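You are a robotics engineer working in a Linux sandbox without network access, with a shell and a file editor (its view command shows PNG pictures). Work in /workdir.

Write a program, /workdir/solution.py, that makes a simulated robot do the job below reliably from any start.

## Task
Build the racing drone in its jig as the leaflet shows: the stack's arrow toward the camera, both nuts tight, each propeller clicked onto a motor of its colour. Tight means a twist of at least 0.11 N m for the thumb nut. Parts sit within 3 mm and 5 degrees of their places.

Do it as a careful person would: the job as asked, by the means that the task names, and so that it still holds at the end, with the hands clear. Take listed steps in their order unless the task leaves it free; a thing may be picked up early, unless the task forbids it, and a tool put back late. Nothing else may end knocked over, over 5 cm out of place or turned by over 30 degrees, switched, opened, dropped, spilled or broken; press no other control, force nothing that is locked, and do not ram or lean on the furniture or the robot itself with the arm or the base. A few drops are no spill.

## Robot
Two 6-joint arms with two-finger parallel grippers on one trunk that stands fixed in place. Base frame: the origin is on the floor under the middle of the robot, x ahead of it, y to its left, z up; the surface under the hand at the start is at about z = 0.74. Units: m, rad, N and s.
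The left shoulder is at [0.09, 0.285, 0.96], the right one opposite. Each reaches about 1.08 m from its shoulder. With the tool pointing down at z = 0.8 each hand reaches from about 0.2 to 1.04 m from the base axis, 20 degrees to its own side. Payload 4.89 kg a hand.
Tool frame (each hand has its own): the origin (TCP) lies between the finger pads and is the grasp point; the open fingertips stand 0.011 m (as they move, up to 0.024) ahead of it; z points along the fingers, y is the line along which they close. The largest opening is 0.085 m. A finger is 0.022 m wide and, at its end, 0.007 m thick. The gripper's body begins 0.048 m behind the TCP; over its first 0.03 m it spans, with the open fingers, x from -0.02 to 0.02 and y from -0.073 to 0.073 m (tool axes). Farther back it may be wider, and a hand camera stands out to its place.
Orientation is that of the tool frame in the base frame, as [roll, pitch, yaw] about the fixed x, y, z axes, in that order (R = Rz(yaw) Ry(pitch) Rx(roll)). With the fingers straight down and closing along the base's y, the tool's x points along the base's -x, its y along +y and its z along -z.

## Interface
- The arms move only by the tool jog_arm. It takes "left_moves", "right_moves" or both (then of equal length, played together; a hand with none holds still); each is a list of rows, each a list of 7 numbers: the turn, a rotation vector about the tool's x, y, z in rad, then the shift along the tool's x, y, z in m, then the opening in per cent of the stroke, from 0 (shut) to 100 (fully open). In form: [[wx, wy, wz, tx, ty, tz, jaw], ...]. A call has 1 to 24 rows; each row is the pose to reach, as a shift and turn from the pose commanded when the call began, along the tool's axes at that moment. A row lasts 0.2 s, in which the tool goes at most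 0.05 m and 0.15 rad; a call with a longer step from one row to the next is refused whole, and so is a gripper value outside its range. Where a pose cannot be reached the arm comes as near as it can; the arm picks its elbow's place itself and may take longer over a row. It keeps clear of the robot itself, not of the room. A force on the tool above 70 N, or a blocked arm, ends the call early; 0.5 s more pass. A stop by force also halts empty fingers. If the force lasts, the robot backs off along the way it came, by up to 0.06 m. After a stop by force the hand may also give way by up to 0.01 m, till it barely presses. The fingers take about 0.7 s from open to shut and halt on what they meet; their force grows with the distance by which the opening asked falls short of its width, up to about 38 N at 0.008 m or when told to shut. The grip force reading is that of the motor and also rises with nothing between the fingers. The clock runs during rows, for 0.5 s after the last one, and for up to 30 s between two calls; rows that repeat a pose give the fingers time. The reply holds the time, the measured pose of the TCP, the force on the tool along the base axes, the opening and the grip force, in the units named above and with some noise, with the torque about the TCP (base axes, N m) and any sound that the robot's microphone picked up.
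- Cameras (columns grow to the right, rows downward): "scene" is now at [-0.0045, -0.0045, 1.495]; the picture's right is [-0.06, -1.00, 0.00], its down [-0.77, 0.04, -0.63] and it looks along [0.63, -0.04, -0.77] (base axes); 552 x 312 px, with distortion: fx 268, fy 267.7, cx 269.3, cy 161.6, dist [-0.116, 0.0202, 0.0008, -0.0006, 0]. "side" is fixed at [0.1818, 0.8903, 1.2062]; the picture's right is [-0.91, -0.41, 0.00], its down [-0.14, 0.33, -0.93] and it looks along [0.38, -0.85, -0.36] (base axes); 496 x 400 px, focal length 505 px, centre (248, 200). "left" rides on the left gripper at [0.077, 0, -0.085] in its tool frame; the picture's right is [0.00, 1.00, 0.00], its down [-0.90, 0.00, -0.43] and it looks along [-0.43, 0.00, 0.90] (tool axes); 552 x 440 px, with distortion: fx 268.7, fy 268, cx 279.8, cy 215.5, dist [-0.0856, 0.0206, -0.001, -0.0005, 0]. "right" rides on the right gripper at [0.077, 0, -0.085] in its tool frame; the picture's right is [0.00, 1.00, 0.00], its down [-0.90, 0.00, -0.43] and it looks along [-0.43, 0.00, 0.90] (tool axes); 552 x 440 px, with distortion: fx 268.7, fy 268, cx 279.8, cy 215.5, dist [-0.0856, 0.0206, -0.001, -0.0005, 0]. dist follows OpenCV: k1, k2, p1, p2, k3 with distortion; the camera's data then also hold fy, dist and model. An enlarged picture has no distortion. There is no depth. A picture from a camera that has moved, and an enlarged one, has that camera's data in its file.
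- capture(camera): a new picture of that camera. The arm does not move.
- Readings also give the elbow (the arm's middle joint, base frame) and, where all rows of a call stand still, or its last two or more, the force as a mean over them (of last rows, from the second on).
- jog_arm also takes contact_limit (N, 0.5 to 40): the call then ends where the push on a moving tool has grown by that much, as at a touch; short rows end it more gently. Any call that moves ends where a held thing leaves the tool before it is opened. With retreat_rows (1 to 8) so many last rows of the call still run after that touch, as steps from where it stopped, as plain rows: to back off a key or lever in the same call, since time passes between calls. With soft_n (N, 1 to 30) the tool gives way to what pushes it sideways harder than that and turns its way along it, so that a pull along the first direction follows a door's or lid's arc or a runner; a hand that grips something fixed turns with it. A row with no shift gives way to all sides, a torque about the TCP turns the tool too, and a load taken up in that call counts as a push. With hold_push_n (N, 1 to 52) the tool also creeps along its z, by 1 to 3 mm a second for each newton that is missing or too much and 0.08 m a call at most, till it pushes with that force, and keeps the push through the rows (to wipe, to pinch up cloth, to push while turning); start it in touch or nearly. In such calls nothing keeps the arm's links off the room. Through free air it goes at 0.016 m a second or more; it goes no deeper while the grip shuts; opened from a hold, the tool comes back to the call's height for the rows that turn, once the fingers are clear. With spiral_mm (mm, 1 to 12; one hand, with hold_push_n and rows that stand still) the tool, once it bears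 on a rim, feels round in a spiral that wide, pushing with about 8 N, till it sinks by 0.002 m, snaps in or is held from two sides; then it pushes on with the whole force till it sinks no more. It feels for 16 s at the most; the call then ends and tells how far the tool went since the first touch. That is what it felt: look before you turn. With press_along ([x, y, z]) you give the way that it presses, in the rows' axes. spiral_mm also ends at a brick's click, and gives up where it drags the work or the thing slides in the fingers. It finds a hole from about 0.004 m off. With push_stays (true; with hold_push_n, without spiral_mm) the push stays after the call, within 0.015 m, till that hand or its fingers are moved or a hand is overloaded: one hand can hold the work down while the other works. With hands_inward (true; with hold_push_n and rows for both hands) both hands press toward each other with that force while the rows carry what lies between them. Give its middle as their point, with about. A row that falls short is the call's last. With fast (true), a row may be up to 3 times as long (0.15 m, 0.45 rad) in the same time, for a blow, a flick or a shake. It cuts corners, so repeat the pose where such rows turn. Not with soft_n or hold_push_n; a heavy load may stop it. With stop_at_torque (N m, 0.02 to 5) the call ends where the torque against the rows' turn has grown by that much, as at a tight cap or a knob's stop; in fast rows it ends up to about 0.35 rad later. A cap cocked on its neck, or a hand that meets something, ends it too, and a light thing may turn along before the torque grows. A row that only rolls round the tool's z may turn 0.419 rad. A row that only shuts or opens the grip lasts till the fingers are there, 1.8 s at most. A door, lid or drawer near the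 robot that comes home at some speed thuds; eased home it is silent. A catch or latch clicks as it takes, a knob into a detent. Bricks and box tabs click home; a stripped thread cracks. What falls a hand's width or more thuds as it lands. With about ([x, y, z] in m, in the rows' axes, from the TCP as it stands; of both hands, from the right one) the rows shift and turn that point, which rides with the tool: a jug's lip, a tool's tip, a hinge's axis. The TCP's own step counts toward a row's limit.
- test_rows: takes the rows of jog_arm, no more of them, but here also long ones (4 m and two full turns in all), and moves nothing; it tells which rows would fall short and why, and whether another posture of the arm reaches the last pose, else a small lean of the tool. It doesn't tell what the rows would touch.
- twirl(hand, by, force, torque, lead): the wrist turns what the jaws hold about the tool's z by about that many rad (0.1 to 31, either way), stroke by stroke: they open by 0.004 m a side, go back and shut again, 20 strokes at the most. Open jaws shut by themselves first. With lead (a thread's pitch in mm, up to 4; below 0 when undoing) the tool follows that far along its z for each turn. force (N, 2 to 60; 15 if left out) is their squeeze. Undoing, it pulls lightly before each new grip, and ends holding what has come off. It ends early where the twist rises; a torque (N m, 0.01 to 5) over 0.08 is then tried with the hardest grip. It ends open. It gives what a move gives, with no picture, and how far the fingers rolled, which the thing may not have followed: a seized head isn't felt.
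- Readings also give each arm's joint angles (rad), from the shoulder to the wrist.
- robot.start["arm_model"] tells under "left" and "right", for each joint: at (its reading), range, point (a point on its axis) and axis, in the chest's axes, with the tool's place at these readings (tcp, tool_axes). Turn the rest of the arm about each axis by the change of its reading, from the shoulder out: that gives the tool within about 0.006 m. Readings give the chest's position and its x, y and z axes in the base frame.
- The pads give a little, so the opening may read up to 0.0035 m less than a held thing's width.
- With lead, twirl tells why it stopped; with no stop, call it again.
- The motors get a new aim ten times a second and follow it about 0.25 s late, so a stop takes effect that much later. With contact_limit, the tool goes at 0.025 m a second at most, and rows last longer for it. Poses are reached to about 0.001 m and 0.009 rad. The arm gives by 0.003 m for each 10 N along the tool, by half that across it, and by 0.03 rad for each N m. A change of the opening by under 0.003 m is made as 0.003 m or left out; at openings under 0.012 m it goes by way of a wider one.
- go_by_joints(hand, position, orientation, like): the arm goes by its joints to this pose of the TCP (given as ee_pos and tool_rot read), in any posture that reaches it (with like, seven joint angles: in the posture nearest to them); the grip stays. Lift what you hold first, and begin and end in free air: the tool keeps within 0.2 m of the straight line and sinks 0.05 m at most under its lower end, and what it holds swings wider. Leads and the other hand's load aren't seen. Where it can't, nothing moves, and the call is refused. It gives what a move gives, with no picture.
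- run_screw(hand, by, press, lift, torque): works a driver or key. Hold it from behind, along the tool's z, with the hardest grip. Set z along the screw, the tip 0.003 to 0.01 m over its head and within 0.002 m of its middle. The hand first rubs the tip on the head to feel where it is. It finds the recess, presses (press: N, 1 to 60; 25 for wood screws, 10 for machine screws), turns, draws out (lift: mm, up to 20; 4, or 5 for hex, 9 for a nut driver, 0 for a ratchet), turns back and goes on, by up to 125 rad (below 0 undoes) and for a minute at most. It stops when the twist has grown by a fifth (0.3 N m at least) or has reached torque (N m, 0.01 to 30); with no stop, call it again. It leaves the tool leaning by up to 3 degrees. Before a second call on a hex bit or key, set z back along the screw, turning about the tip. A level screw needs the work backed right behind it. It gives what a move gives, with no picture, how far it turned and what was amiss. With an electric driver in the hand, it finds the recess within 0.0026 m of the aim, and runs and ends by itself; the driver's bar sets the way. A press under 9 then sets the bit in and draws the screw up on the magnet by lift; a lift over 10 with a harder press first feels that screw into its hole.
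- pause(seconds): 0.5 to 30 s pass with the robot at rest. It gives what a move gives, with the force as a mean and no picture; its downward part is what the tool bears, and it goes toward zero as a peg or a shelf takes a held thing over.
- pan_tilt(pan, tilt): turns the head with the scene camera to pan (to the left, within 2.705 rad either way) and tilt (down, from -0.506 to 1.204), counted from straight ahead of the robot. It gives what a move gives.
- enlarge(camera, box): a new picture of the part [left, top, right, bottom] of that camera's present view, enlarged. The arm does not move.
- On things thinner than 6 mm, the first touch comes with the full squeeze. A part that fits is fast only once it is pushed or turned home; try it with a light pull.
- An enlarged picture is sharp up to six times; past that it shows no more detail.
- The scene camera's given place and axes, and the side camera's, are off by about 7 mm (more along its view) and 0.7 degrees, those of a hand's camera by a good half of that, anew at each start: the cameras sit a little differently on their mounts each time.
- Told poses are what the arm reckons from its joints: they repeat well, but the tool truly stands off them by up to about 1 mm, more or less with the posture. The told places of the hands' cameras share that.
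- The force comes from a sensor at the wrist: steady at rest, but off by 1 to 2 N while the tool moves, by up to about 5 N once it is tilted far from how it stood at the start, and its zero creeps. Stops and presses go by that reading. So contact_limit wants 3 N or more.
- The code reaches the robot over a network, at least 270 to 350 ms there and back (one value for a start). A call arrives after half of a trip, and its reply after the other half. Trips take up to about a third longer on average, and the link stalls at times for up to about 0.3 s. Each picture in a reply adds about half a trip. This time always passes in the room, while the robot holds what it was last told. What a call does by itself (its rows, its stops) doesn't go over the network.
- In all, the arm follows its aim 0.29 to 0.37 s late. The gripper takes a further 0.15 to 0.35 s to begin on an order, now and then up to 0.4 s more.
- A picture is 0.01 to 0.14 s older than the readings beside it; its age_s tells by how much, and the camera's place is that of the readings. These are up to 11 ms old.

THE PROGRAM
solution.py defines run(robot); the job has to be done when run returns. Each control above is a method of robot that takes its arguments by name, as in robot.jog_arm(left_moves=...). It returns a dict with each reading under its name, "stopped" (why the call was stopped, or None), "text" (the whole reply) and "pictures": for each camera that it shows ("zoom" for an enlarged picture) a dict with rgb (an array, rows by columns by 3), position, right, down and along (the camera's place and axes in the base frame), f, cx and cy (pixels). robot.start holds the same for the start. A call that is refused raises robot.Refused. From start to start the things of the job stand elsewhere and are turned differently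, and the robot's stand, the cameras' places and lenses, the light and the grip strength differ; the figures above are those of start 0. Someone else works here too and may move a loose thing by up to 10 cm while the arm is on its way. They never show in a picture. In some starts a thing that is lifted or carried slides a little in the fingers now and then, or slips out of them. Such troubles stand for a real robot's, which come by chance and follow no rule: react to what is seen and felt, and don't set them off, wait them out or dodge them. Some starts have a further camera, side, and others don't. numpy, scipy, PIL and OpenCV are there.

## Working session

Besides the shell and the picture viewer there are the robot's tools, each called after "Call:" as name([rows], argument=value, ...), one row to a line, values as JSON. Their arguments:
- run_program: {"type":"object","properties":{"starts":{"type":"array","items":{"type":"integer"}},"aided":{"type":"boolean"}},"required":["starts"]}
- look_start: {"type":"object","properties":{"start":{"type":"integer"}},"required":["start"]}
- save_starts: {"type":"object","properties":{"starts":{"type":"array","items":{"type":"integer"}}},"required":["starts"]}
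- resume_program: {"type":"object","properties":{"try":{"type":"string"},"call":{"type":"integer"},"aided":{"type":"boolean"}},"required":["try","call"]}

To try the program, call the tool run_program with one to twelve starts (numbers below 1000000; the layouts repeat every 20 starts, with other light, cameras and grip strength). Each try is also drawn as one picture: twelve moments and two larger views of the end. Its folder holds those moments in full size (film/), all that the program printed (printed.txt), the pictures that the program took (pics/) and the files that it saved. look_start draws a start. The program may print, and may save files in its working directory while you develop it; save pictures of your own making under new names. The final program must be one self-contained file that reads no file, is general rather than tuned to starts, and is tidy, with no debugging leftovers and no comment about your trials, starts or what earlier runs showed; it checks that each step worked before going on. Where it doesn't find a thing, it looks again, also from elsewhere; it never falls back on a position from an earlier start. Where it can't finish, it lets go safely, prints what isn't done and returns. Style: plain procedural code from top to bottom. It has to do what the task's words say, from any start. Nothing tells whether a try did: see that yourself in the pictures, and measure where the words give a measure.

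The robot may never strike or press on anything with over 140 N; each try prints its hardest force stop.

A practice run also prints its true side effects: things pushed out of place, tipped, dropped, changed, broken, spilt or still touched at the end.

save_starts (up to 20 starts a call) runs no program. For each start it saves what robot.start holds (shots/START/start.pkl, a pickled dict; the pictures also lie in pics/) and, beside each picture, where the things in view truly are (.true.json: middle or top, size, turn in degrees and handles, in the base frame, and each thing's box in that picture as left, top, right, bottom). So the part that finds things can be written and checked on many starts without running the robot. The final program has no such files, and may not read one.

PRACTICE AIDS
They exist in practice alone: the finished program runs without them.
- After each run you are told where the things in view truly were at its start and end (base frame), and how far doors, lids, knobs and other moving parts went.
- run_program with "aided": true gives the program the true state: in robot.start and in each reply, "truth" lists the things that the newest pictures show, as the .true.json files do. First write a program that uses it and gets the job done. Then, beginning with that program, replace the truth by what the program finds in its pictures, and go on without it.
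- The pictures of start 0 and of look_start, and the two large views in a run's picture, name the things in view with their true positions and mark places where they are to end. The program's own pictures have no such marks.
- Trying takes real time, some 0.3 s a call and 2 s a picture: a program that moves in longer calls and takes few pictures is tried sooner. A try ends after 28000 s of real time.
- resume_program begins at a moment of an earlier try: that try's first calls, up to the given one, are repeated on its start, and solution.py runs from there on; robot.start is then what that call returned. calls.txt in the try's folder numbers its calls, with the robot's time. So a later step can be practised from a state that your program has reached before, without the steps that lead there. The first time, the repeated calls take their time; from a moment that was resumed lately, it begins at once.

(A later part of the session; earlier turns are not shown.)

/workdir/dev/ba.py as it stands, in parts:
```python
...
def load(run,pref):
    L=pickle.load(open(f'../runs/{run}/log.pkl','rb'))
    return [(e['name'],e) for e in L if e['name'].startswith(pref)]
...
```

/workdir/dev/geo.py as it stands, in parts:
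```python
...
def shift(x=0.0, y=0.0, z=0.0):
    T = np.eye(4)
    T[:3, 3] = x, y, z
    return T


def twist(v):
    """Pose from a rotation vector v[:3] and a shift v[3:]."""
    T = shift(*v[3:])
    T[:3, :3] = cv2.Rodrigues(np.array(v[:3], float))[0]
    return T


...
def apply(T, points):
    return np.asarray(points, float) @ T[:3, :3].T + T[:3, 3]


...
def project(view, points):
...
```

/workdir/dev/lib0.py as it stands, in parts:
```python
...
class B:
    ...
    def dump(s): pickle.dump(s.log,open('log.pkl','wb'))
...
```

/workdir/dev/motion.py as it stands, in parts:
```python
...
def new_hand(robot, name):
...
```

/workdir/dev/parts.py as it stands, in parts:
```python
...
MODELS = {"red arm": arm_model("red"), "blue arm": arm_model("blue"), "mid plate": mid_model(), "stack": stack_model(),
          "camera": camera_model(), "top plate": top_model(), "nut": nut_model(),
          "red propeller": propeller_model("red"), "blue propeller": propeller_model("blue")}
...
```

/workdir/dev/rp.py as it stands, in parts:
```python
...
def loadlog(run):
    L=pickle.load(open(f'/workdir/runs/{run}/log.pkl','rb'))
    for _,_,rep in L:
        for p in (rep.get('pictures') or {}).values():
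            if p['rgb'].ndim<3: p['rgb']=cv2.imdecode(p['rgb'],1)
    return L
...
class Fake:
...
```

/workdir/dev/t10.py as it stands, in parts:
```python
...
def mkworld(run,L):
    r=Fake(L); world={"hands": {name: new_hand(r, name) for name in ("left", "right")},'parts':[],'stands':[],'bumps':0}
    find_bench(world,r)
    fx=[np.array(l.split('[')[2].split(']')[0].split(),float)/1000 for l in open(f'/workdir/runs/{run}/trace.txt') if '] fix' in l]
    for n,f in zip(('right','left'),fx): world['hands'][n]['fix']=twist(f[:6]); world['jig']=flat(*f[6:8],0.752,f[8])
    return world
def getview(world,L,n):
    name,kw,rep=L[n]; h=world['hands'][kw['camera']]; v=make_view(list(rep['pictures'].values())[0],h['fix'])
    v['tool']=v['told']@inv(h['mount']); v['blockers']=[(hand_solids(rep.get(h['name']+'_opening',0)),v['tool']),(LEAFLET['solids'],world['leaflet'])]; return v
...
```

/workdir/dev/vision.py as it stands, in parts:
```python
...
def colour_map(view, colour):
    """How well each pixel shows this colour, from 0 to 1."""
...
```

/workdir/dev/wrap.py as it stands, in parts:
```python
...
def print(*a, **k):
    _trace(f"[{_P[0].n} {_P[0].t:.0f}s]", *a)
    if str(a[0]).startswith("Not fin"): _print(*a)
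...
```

```bash
cd /workdir/dev; cat rp.py; cat > t21.py <<'E'
from t10 import *
import glob
tiles=[]
for run in sorted(os.path.basename(r) for r in glob.glob('/workdir/runs/03[23]_*'))[int(sys.argv[1])::2]:
    L=loadlog(run); tr=open(f'/workdir/runs/{run}/trace.txt').read().split('\n')
    r=Fake(L); w={"hands": {name: new_hand(r, name) for name in ("left", "right")},'leaflet':shift(5,0,0)}
    fx=[np.array(l.split('[')[2].split(']')[0].split(),float)/1000 for l in tr if '] fix' in l]
    for n,f in zip(('right','left'),fx): w['hands'][n]['fix']=twist(f[:6])
    for l in tr:
        m=re.match(r'\[(\d+) .*track nut (\S+) (\S+) \[(.*)\]',l)
        if not m or float(m[3])<0.6: continue
        v=getview(w,L,int(m[1])); T=twist(np.array(m[4].split(),float)); colour_map(v,'gold')
        px=project(v,apply(T,MODELS['nut']['spots'][0][1]))[None].astype(np.float32); po=project(v,apply(T,MODELS['nut']['spots'][1][1]))[None].astype(np.float32)
        g=lambda a,p=px: cv2.remap(a,p,None,cv2.INTER_LINEAR)[0]
        print(run[9:],m[2],m[3],'gold %.2f not %.2f'%(g(colour_map(v,'gold')).mean(),1-g(colour_map(v,'gold'),po).mean()),'h',np.median(g(v['hsv'][0])).round(),'s',np.percentile(g(v['hsv'][1]),[20,50,80]).round(2),'v',np.median(g(v['hsv'][2])).round(),flush=True)
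        c=px[0].mean(0).astype(int); tiles.append(cv2.putText(cv2.resize(cv2.getRectSubPix(v['rgb'],(80,80),tuple(map(float,c))),(160,160)),run[9:]+' '+m[2],(2,14),0,0.5,(255,0,0)))
pickle.dump(tiles,open(f'/tmp/tiles{sys.argv[1]}.pkl','wb'))
E
(python3 t21.py 0 >/tmp/a.txt 2>&1 & python3 t21.py 1 >/tmp/b.txt 2>&1; wait); cat /tmp/a.txt /tmp/b.txt | sort -k2 | head -50; python3 -c "
import pickle,numpy as np,cv2
t=pickle.load(open('/tmp/tiles0.pkl','rb'))+pickle.load(open('/tmp/tiles1.pkl','rb')); t+=[t[0]*0]*(-len(t)%10)
cv2.imwrite('/tmp/m1.png',np.vstack([np.hstack(t[i:i+10]) for i in range(0,len(t),10)])[...,::-1])"
```

```text
from dbg import *
import importlib.util,sys
def loadlog(run):
    L=pickle.load(open(f'/workdir/runs/{run}/log.pkl','rb'))
    for _,_,rep in L:
        for p in (rep.get('pictures') or {}).values():
            if p['rgb'].ndim<3: p['rgb']=cv2.imdecode(p['rgb'],1)
    return L
class Done(Exception): pass
class Fake:
    class Refused(Exception): pass
    def __init__(s,L): s.L=L; s.start=L[0][2]; s.n=0
    def __getattr__(s,name):
        if name.startswith('__'): raise AttributeError
        def call(**kw):
            s.n+=1
            if s.n>=len(s.L): raise Done('end of log')
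            if s.L[s.n][0]!=name: raise Done(f'call {s.n}: {name} vs logged {s.L[s.n][0]}')
            return s.L[s.n][2]
        return call
                  ~~~~^^^^^^^^^^^^^^^^^^^^^^^^^^^^^^^^^^^^^
    L=pickle.load(open(f'/workdir/runs/{run}/log.pkl','rb'))
  File "/workdir/dev/rp.py", line 4, in loadlog
  File "/workdir/dev/t21.py", line 5, in <module>
Traceback (most recent call last):
98 0.6 0.89 gold 0.12 not 1.00 h 59.0 s [0.24 0.37 0.51] v 251.0
100 0.72 0.86 gold 0.34 not 1.00 h 53.0 s [0.36 0.49 0.6 ] v 235.0
89 0.72 0.92 gold 0.28 not 1.00 h 53.0 s [0.37 0.47 0.58] v 239.0
84 0.73 0.94 gold 0.29 not 1.00 h 53.0 s [0.29 0.45 0.58] v 264.0
92 0.77 0.9 gold 0.40 not 1.00 h 48.0 s [0.41 0.51 0.62] v 269.0
85 0.78 0.91 gold 0.42 not 1.00 h 55.0 s [0.35 0.51 0.65] v 265.0
81 0.85 0.91 gold 0.63 not 1.00 h 44.0 s [0.49 0.6  0.69] v 270.0
96 0.87 0.93 gold 0.66 not 1.00 h 46.0 s [0.52 0.6  0.67] v 241.0
92 0.89 0.9 gold 0.76 not 1.00 h 44.0 s [0.55 0.63 0.7 ] v 269.0
96 0.93 0.87 gold 1.00 not 1.00 h 40.0 s [0.81 0.82 0.84] v 109.0
80 0.93 0.96 gold 0.79 not 1.00 h 46.0 s [0.56 0.67 0.73] v 226.0
82 0.96 0.92 gold 1.00 not 1.00 h 43.0 s [0.72 0.75 0.77] v 202.0
94 0.97 0.94 gold 0.99 not 1.00 h 42.0 s [0.65 0.69 0.72] v 245.0
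82 0.97 0.95 gold 1.00 not 1.00 h 40.0 s [0.81 0.81 0.82] v 119.0
90 0.97 0.95 gold 1.00 not 1.00 h 41.0 s [0.76 0.77 0.78] v 173.0
91 0.97 0.95 gold 1.00 not 1.00 h 42.0 s [0.74 0.75 0.76] v 189.0
100 0.98 0.95 gold 1.00 not 1.00 h 42.0 s [0.78 0.78 0.79] v 173.0
90 0.98 0.96 gold 1.00 not 1.00 h 41.0 s [0.77 0.78 0.79] v 154.0
80 0.98 0.96 gold 1.00 not 1.00 h 42.0 s [0.77 0.78 0.78] v 164.0
102 0.98 0.97 gold 1.00 not 1.00 h 40.0 s [0.77 0.78 0.79] v 133.0
87 0.98 0.97 gold 1.00 not 1.00 h 40.0 s [0.78 0.78 0.81] v 176.0
86 0.99 0.97 gold 1.00 not 1.00 h 42.0 s [0.76 0.77 0.77] v 207.0
83 0.99 0.98 gold 1.00 not 1.00 h 40.0 s [0.79 0.8  0.81] v 135.0
88 0.99 0.98 gold 1.00 not 1.00 h 41.0 s [0.77 0.77 0.78] v 170.0
84 0.99 0.98 gold 1.00 not 1.00 h 41.0 s [0.78 0.78 0.79] v 146.0
87 0.99 0.98 gold 1.00 not 1.00 h 41.0 s [0.78 0.78 0.8 ] v 226.0
83 0.99 0.98 gold 1.00 not 1.00 h 41.0 s [0.78 0.79 0.79] v 142.0
86 0.99 0.98 gold 1.00 not 1.00 h 41.0 s [0.78 0.79 0.81] v 149.0
89 0.99 0.98 gold 1.00 not 1.00 h 42.0 s [0.75 0.75 0.75] v 234.0
91 0.99 0.98 gold 1.00 not 1.00 h 42.0 s [0.76 0.77 0.78] v 161.0
98 0.99 0.98 gold 1.00 not 1.00 h 43.0 s [0.73 0.74 0.75] v 220.0
102 0.99 0.98 gold 1.00 not 1.00 h 44.0 s [0.72 0.73 0.73] v 216.0
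88 1.0 0.99 gold 1.00 not 1.00 h 40.0 s [0.78 0.78 0.79] v 159.0
81 1.0 0.99 gold 1.00 not 1.00 h 40.0 s [0.79 0.79 0.8 ] v 124.0
85 1.0 1.0 gold 1.00 not 1.00 h 41.0 s [0.78 0.79 0.8 ] v 141.0
94 1.0 1.0 gold 1.00 not 1.00 h 42.0 s [0.76 0.76 0.77] v 200.0
FileNotFoundError: [Errno 2] No such file or directory: '/workdir/runs/033_start101/log.pkl'
    L=loadlog(run); tr=open(f'/workdir/runs/{run}/trace.txt').read().split('\n')Traceback (most recent call last):
  File "<string>", line 3, in <module>
    t=pickle.load(open('/tmp/tiles0.pkl','rb'))+pickle.load(open('/tmp/tiles1.pkl','rb')); t+=[t[0]*0]*(-len(t)%10)
                                                            ~~~~^^^^^^^^^^^^^^^^^^^^^^^^
FileNotFoundError: [Errno 2] No such file or directory: '/tmp/tiles1.pkl'
```

View /tmp/m1.png

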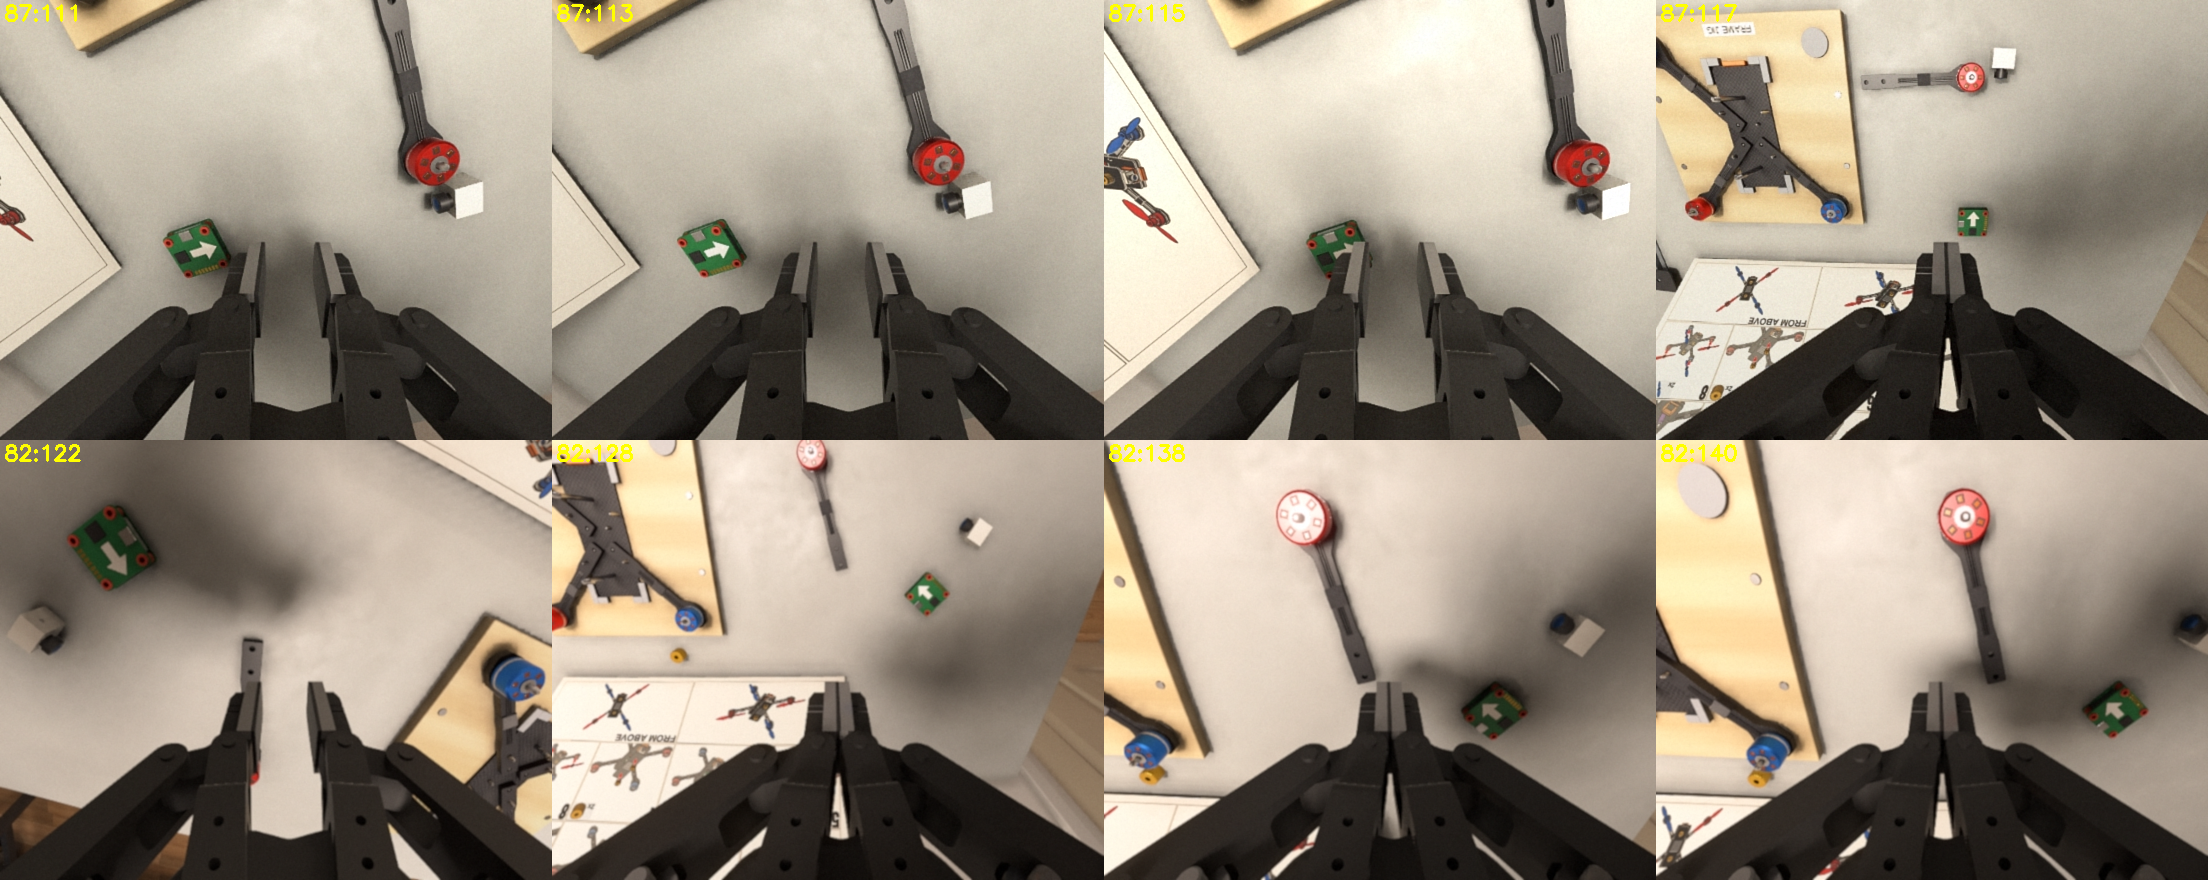

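```bash
cd /workdir/dev; ls; wc -l *.py | tail -30; cat build.py; grep -n "gold" *.py | head -40
```

```text
ba.py
build.py
data.py
dbg.py
dump.py
e1.py
e2.py
e3.py
e4.py
ed.py
ev.sh
geo.py
job.py
job_old.py
lg.sh
lib0.py
m1.py
m2.py
m3.py
m4.py
m5.py
m6.py
m7.py
m8.py
m9.py
mont.py
motion.py
parts.py
pick.py
pics.py
pics2.py
pm.py
rp.py
seek.py
setup.py
show.py
sm.sh
snap.py
snaps
t1.py
t10.py
t11.py
t12.py
t13.py
t14.py
t15.py
t16.py
t17.py
t18.py
t19.py
t2.py
t20.py
t21.py
t3.py
t4.py
t5.py
t6.py
t7.py
t8.py
t9.py
vision.py
wrap.py
x_drop.py
x_fall.py
x_flip.py
x_flip2.py
x_reach.py
x_resume.py
    12 t1.py
    27 t10.py
    10 t11.py
    40 t12.py
    17 t13.py
    17 t14.py
    15 t15.py
    13 t16.py
    10 t17.py
    22 t18.py
    13 t19.py
    15 t2.py
    13 t20.py
    17 t21.py
    17 t3.py
    22 t4.py
    37 t5.py
    32 t6.py
    13 t7.py
    20 t8.py
    87 t9.py
    91 vision.py
    40 wrap.py
    39 x_drop.py
    45 x_fall.py
    10 x_flip.py
    15 x_flip2.py
    24 x_reach.py
    31 x_resume.py
  3789 total
import sys,re
def build(files,dev=True,out='/workdir/solution.py',extra=''):
    src=''
    for f in files:
        t=open('/workdir/dev/'+f+'.py').read()
        t=re.sub(r'^from (geo|parts|vision|motion|setup|seek|pick|job) import \*\n','\n\n',t,flags=re.M)
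        t=t.replace('from scipy.optimize import least_squares\n','').replace('from scipy.spatial.distance import cdist\n','')
        src+=t
    src=src.replace('from scipy.spatial.transform','from scipy.optimize import least_squares\nfrom scipy.spatial.distance import cdist\nfrom scipy.spatial.transform',1)
    if dev: src+=open('/workdir/dev/wrap.py').read()+extra
    else: src=''.join(l for l in src.splitlines(True) if not l.rstrip().endswith('# dev'))
    compile(src,'s','exec'); open(out,'w').write(src)
if __name__=='__main__':
    build(['geo','parts','vision','motion','setup','seek','pick','job'],'final' not in sys.argv,extra=''.join(open('/workdir/dev/'+a).read() for a in sys.argv[1:] if a!='final'))
parts.py:169:    add_spots(m, "gold", ring(0, 0, 6, 8), 10)
parts.py:170:    add_spots(m, "not gold", ring(0, 0, 17, 8), 6)
t1.py:9:    for k,col in dict(dark=(0,0,0),white=(255,255,255),wood=(140,120,80),red=(255,0,0),blue=(0,80,255),green=(0,255,0),purple=(255,0,255),orange=(255,128,0),gold=(255,255,0)).items():
t21.py:12:        v=getview(w,L,int(m[1])); T=twist(np.array(m[4].split(),float)); colour_map(v,'gold')
t21.py:15:        print(run[9:],m[2],m[3],'gold %.2f not %.2f'%(g(colour_map(v,'gold')).mean(),1-g(colour_map(v,'gold'),po).mean()),'h',np.median(g(v['hsv'][0])).round(),'s',np.percentile(g(v['hsv'][1]),[20,50,80]).round(2),'v',np.median(g(v['hsv'][2])).round(),flush=True)
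vision.py:5:        "orange": (24, 10, 0.55), "gold": (42, 12, 0.55), "wood": (42, 22, 0.2)}
```

```bash
cd /workdir/dev; cat vision.py
```

```text
from parts import *
# ---------------------------------------------------------------- finding things

HUES = {"red": (2, 16, 0.35), "blue": (213, 25, 0.35), "green": (130, 50, 0.2), "purple": (280, 35, 0.25),
        "orange": (24, 10, 0.55), "gold": (42, 12, 0.55), "wood": (42, 22, 0.2)}
YAWS = np.radians(np.arange(0, 360, 6))


def ramp(x, low, high):
    return np.clip((x - low) / (high - low), 0, 1)


def colour_map(view, colour):
    """How well each pixel shows this colour, from 0 to 1."""
    if colour.startswith("not "):
        return 1 - colour_map(view, colour[4:])
    if "hsv" not in view:
        image = cv2.GaussianBlur(view["rgb"].astype(np.float32), (0, 0), 0.6) + 1
        high, low = image.max(2), image.min(2)
        greyness = (high - low) / high + (high < 0.8 * np.median(high))
        white = np.median(image[greyness <= np.percentile(greyness, 30)], axis=0)
        gain = white.mean() / white
        view["hsv"] = cv2.split(cv2.cvtColor(image * np.where(image > 250, gain.max(), gain), cv2.COLOR_RGB2HSV))
        small = cv2.resize(np.minimum(view["hsv"][2], 255).astype(np.uint8), None, fx=0.25, fy=0.25)
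        view["ground"] = cv2.resize(cv2.medianBlur(small, 31), high.shape[::-1]) + np.float32(1)
    hue, saturation, value = view["hsv"]
    if colour == "dark":
        return ramp(value / np.maximum(view["ground"], 0.7 * np.median(view["ground"])), 0.8, 0.5) * ramp(saturation, 0.6, 0.4)
    if colour == "white":
        return ramp(value / view["ground"], 1.0, 1.15) * ramp(saturation, 0.3, 0.15)
    centre, width, least = HUES[colour]
    return (ramp(np.abs((hue - centre + 180) % 360 - 180), 1.3 * width, 0.7 * width)
            * ramp(saturation, least - 0.1, least + 0.1) * ramp(value * saturation, 8, 20) * view["masks"].get(colour, 1))


def colour_score(model, T, view):
    """How well the model's spots show their colours at this pose."""
    means = [cv2.remap(colour_map(view, colour), project(view, apply(T, points))[None].astype(np.float32), None,
                       cv2.INTER_LINEAR).mean() for colour, points in model["spots"]]
    return np.prod(np.add(means, 0.05) / 1.05) ** (1 / len(means))


def in_sight(model, T, view):
    """The share of the model's edges that the view's blockers leave in sight."""
    return len(visible_edges(model, T, view)[0]) / (len(visible_edges(model, T, {**view, "blockers": []})[0]) + 1)


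def candidates(model, view, level, area, yaws=YAWS, cell=2 * MM, least=0.45):
    """Level poses within area (x0, x1, y0, y1) at which the model's spots show their colours, best first."""
    rim = int(max(np.linalg.norm(points[:, :2], axis=1).max() for _, points in model["spots"]) / cell) + 2
    xs, ys = [np.arange(low - rim * cell, high + rim * cell, cell) for low, high in (area[:2], area[2:])]
    grid = np.stack(np.meshgrid(xs, ys, 0.0, indexing="ij"), -1)[:, :, 0]
    nx, ny = len(xs) - 2 * rim, len(ys) - 2 * rim
    blur = max(0.3, 0.4 * cell * view["K"][0, 0] / (view["T"][2, 3] - level))
    plans = [cv2.remap(cv2.GaussianBlur(colour_map(view, colour), (0, 0), blur),
                       project(view, grid + (0, 0, level + points[0, 2])).astype(np.float32), None, cv2.INTER_LINEAR)
             for colour, points in model["spots"]]
    best, best_yaw = np.zeros((nx, ny), np.float32), np.zeros((nx, ny))
    for yaw in yaws:
        score = 1
        for plan, (_, points) in zip(plans, model["spots"]):
            steps = np.round(apply(turn(z=yaw), points)[:, :2] / cell).astype(int) + rim
            score = score * (sum(plan[i:i + nx, j:j + ny] for i, j in steps) / len(steps) + 0.05) / 1.05
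        best_yaw[score > best] = yaw
        best = np.maximum(best, score)
    best **= 1 / len(plans)
    likely = best > least
    best[likely] *= ~covered(view, grid[rim:rim + nx, rim:rim + ny][likely] + (0, 0, level), margin=3 * MM)
    found = []
    while len(found) < 6 and best.max() > least:
        i, j = np.unravel_index(best.argmax(), best.shape)
        found.append(flat(xs[i + rim], ys[j + rim], level, best_yaw[i, j]))
        cv2.circle(best, (int(j), int(i)), 10, 0, -1)
    return found


def find(model, view, level, area, yaws=YAWS, cell=2 * MM):
    """The model's likely level poses in one view, as (score, pose) pairs; scores run from 0 to 1."""
    found = []
    for T in candidates(model, view, level, area, yaws, cell):
        if in_sight(model, T, view) > 0.6:
            T = search(model, turned(T, (-0.1, -0.05, 0, 0.05, 0.1)), [view], 3 * cell, cell / 2)[0]
            T, share = refine(model, T, [view], (1e-3, 1e-3, 0.1, 0.01, 0.01, 0.002), (1.5, 1))
            found.append((np.sqrt(share * colour_score(model, T, view)), T))
    return sorted(found, key=lambda item: -item[0])


def measure(model, starts, views, reach, slack, blockers=()):
    """The best fit to be had near any of these poses: the pose and the share of its edges that were found."""
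    near = search(model, starts, views, reach, max(reach / 6, 0.5 * MM), blockers, keep=4)
    return max((refine(model, T, views, slack, blockers=blockers) for T in [starts[0]] + near), key=lambda fit: fit[1])
```

```bash
cd /workdir/dev; cat seek.py; cat t21.py; ls /workdir /workdir/runs 2>/dev/null | tail -60
```

```text
from setup import *
# ---------------------------------------------------------------- finding a loose part again

SURE_SCORE = 0.78
MOST_CLOSE_LOOKS = 20
STEEP = [(0.45, 0), (-0.45, 0), (0, 0.45), (0, -0.45), (0.85, 0), (-0.85, 0)]


def go_and_watch(world, hand, target, yaw, aside=0.0):
    """Go where the target shows in front of the fingers, at this yaw if it can be had; returns whether the hand got there."""
    options = []
    for change in np.radians(np.arange(-160, 181, 20)):
        for back in (0, 0.015, 0.03, 0.05, 0.07, 0.09):
            T = tool_pose(*target[:2], cruising_height(world, hand), yaw + change) @ shift(-back, aside)
            if abs(wrist_angle(hand, T)) < WRIST_RANGE:
                options.append((abs(change) + 20 * abs(back - 0.03) + 150 * max(0, crowding(hand, T) - 0.01), T))
    for _, T in sorted(options, key=lambda option: option[0]):
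        if leaflet_room(world, apply(T, hand_points(0.07)[::5])) > 0.01:
            return travel(world, hand, T) in (None, "out of reach")
    return False


def look_twice(world, hand, target, yaw, points=None):
    """Views of the target from two places a little to either side, as far as the hand can get there."""
    return [look(world, hand, points, 15 * MM) for aside in (0.03, -0.03) if go_and_watch(world, hand, target, yaw, aside)]


def solid_blockers(world, part):
    """What may hide a loose part: the jig and all that is built in it."""
    return obstacles(world)[:1] + [(other["model"]["solids"], other["T"]) for other in world["parts"]
                                   if other["placed"] and other is not part]


def track(world, part, view):
    """Update the pose of a part that still lies as it did; returns whether it does."""
    T, share = measure(part["model"], turned(part["T"], (0, -0.04, 0.04)), [view], 5 * MM,
                       (2e-3, 2e-3, 0.05, 0.005, 0.005, 0.1 * MM), solid_blockers(world, part))
    score = np.sqrt(share * colour_score(part["model"], T, view))
    print("track", part["kind"], round(score, 2), round(share, 2), untwist(T).round(4))  # dev
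    if score > SURE_SCORE:
        part["T"] = T
    return score > SURE_SCORE


def mask_twins(world, part, view):
    """Keep the other parts of this one's colour, whose places are known, from showing that colour in the view."""
    colour, mask = part["model"]["spots"][0][0], np.ones(view["rgb"].shape[:2], np.float32)
    for other in lying_parts(world):
        for its_colour, points in other["model"]["spots"][:1]:
            if its_colour == colour and other is not part and other["sure"]:
                for point in apply(other["T"], points):
                    radius = 8 * MM * view["K"][0, 0] / np.linalg.norm(point - view["T"][:3, 3])
                    cv2.circle(mask, np.clip(project(view, point), -999, 9999).round().astype(int).tolist(), round(radius), 0, -1)
    view["masks"] = {colour: mask}


def is_another(world, part, T):
    """Whether another part of this sort is known to lie at this pose."""
    return any(np.linalg.norm((core_of(other, other["T"]) - core_of(part, T))[:2]) < 0.014
               for other in lying_parts(world) if other["sort"] == part["sort"] and other["sure"] and other["T"] is not part["T"])


def hunches(world, part, views, area, rises, least=0.0):
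    """Rough poses at which the part's colours show in all the views, best first. A mere dark bar counts for little."""
    for view in views:
        mask_twins(world, part, view)
    found = []
    for guise in guises(part):
        weight = 0.5 if part["sort"] == "arm" and guise is not part["model"] else 1
        for T in [T for rise in rises for T in candidates(guise, views[0], table_level(world) + rise, area, least=0.3)]:
            score = np.mean([colour_score(guise, T, view) for view in views])
            if score > least and not covered(views[0], core_of(part, T)[None])[0] and not is_another(world, part, T):
                found.append((weight * score, T))
    return distinct(part, [T for _, T in sorted(found, key=lambda item: -item[0])], 0.014)


def marks_found(part, T, views):
    """The share that shows of the marks on the part's upper side; None if it has none, or they are hidden."""
    marks = UPPER_MARKS.get(part["sort"])
    if marks is None or max(in_sight(marks, T, view) for view in views) < 0.5:
        return None
    return measure(marks, [T], views, 1.5 * MM, (1e-3, 1e-3, 0.01, MM, MM, MM))[1]


def lacks_marks(part, views):
    share = marks_found(part, part["T"], views)
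    print("marks", share) if share is not None else 0  # dev
    return share is not None and share < 0.3


def pose_score(world, part, T, share, views):
    """How sure a fit is. It has to be in sight and rest on something; the fewer colours bear it out, the more doubt."""
    height = lowest_of(part, T) - table_level(world)
    floating = height > 0.022 and clearance(outline(part, T), obstacles(world, part)) > 6 * MM
    buried = height < -7 * MM or np.mean(distances(outline(part, T), solid_blockers(world, part)) < -2 * MM) > 0.15
    if floating or buried or is_another(world, part, T) or np.mean([in_sight(part["model"], T, view) for view in views]) < 0.5:
        return 0.0
    spots = spots_at(part, T)
    doubt = 0.02 * (tilt_of(T) > 0.6) + 0.12 * (part["sort"] == "camera" and len(spots) < 3)
    colours = np.mean([colour_score({"spots": spots}, T, view) for view in views])
    return np.sqrt(share * max(colours, marks_found(part, T, views) or 0)) - doubt


def fit_freely(world, part, hunch, views, tilts):
    """Try every way in which the part may lie near this rough pose, tilted by these rolls and pitches.

    Returns (score, pose) pairs.
    """
    model, blockers, fits = part["model"], solid_blockers(world, part), []
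    to_core, eye = shift(*np.multiply(part["core"], -MM)), views[0]["T"][:3, 3]
    slack = (0.1, 0.1, 0.1, 0.005, 0.005, 0.005)
    yaws = YAWS[::2] if part["sort"] in ("camera", "nut", "stack") else np.arange(-0.4, 0.41, 0.05)
    for lie in lies_of(part):
        for tilt in tilts:
            starts = [flat(*core_of(part, hunch), yaw_of(hunch) + yaw) @ turn(*tilt) @ lie @ to_core for yaw in yaws]
            for T in search(model, starts, views[:1], 8 * MM, 1.6 * MM, blockers, keep=2 if len(tilts) == 1 else 1):
                centre = core_of(part, T)
                starts = [shift(*centre + (eye - centre) * rise / (eye - centre)[2]) @ turn(roll, pitch) @ shift(*-centre) @ T
                          for rise in np.arange(-9, 10, 3) * MM for roll in (0, -0.16, 0.16) for pitch in (0, -0.16, 0.16)]
                fits += [refine(model, S, views, slack, blockers=blockers)
                         for S in search(model, starts, views, 3 * MM, 1.5 * MM, blockers, keep=2)]
    fits.sort(key=lambda fit: -pose_score(world, part, *fit, views))
    best = [refine(model, T, views, slack, blockers=blockers) for T, _ in fits[:4]]
    return [(pose_score(world, part, T, share, views), T) for T, share in best]


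def landing(world, part):
    """Where the part would be if it had dropped straight down from its last known pose."""
    things = obstacles(world, part) + [floor_at(table_level(world))]
    falls = (shift(z=-drop) @ part["T"] for drop in np.arange(0, 0.6, 2 * MM))
    return next((T for T in falls if clearance(outline(part, T), things) < 0), part["T"])


def locate(world, part, views, target):
    """Update the part's pose from two views of the target's surroundings; returns whether it shows there."""
    if len(views) < 2:
        return False
    fits, rough = [(0, None)], hunches(world, part, views, around(target, 0.09), np.arange(0, 0.06, 0.008))
    if part["T"] is not None and np.linalg.norm((middle_of(part) - target)[:2]) < 0.06:
        dropped = [landing(world, part)]
    else:
        dropped = []
    for tilts, tries, low, high in (([(0, 0)], rough[:1] + dropped + rough[1:3], 0, 0.86), (STEEP, rough[:2], 0.45, SURE_SCORE)):
        for hunch in tries:
            for side, model in enumerate([part["model"]] + UNDERSIDES.get(part["sort"], [])):
                if low <= max(score for score, _ in fits) < high - 0.06 * side:
                    fits += [(score - 0.06 * side, T) for score, T in fit_freely(world, {**part, "model": model}, hunch, views, tilts)]
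    score, T = max(fits, key=lambda fit: fit[0])
    print("locate", part["kind"], sorted(round(float(s), 2) for s, _ in fits)[-4:], T is None or untwist(T).round(4))  # dev
    if score < 0.7:
        return False
    if tilt_of(T) < (0.4 if part["sort"] == "nut" else 0.03):
        T = flat(*T[:3, 3], yaw_of(T))
    height = lowest_of(part, T) - table_level(world)
    if height < 2 * MM:
        sight = np.mean([view["T"][:3, 3] for view in views], axis=0) - core_of(part, T)
        T = shift(*-height * sight / sight[2]) @ T
    part.update(T=T, sure=True, fresh=True)
    part["upside down"] = lacks_marks(part, views)
    return True


def middle_of(part):
    points = outline(part, part["T"])
    return (points.min(0) + points.max(0)) / 2


def seek(world, part):
    """Look for a part that is not where it was: first round that place, then over the whole bench."""
    places = [(name, place) for place in SWEEP for name in world["hands"]]
    if part["T"] is not None:
        x, y, _ = apply(inv(world["jig"]), middle_of(part))
        name = "left" if y > 0 else "right"
        near = [(name, (min(x + dx, 0.15), abs(y) + dy)) for dx, dy in ((0, 0), (0.1, 0.06), (-0.07, -0.06))]
        places = near + sorted(places, key=lambda item: item[0] != name)
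    tried = []
    for name, place in places:
        hand = use(world, name)
        view = sweep(world, hand, [place])[0]
        poses = hunches(world, part, [view], seen_area(world, view, table_level(world)), (0.003, 0.018), 0.5)[:3]
        if not tried and part["T"] is not None:
            poses.insert(1, part["T"])
        for T in poses:
            target = middle_of({**part, "T": T})
            visits = sum(np.linalg.norm(target - old) < 0.03 for old in tried)
            if visits < 2 and len(tried) < MOST_CLOSE_LOOKS:
                tried.append(target)
                if locate(world, part, look_twice(world, hand, target, 1.5 * hand["side"] * visits), target):
                    return
    raise OutOfReach(f"the {part['kind']} was not found")
from t10 import *
import glob
tiles=[]
for run in sorted(os.path.basename(r) for r in glob.glob('/workdir/runs/03[23]_*'))[int(sys.argv[1])::2]:
    L=loadlog(run); tr=open(f'/workdir/runs/{run}/trace.txt').read().split('\n')
    r=Fake(L); w={"hands": {name: new_hand(r, name) for name in ("left", "right")},'leaflet':shift(5,0,0)}
    fx=[np.array(l.split('[')[2].split(']')[0].split(),float)/1000 for l in tr if '] fix' in l]
    for n,f in zip(('right','left'),fx): w['hands'][n]['fix']=twist(f[:6])
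    for l in tr:
        m=re.match(r'\[(\d+) .*track nut (\S+) (\S+) \[(.*)\]',l)
        if not m or float(m[3])<0.6: continue
        v=getview(w,L,int(m[1])); T=twist(np.array(m[4].split(),float)); colour_map(v,'gold')
        px=project(v,apply(T,MODELS['nut']['spots'][0][1]))[None].astype(np.float32); po=project(v,apply(T,MODELS['nut']['spots'][1][1]))[None].astype(np.float32)
        g=lambda a,p=px: cv2.remap(a,p,None,cv2.INTER_LINEAR)[0]
        print(run[9:],m[2],m[3],'gold %.2f not %.2f'%(g(colour_map(v,'gold')).mean(),1-g(colour_map(v,'gold'),po).mean()),'h',np.median(g(v['hsv'][0])).round(),'s',np.percentile(g(v['hsv'][1]),[20,50,80]).round(2),'v',np.median(g(v['hsv'][2])).round(),flush=True)
        c=px[0].mean(0).astype(int); tiles.append(cv2.putText(cv2.resize(cv2.getRectSubPix(v['rgb'],(80,80),tuple(map(float,c))),(160,160)),run[9:]+' '+m[2],(2,14),0,0.5,(255,0,0)))
pickle.dump(tiles,open(f'/tmp/tiles{sys.argv[1]}.pkl','wb'))
016_start50
016_start51
016_start52
016_start54
016_start56
016_start57
016_start58
016_start59
017_start40
017_start46
017_start49
017_start51
017_start57
018_start40
018_start46
018_start52
018_start56
019_start61
019_start62
019_start63
019_start64
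019_start65
019_start66
019_start67
019_start68
019_start70
019_start72
019_start73
019_start75
025_start75
026_start72
027_start62
028_start67
029_start72
030_start64
031_start61
032_start80
032_start81
032_start82
032_start83
032_start84
032_start85
032_start86
032_start87
032_start88
032_start89
032_start90
032_start91
033_start100
033_start101
033_start102
033_start103
033_start92
033_start93
033_start94
033_start95
033_start96
033_start97
033_start98
033_start99
```

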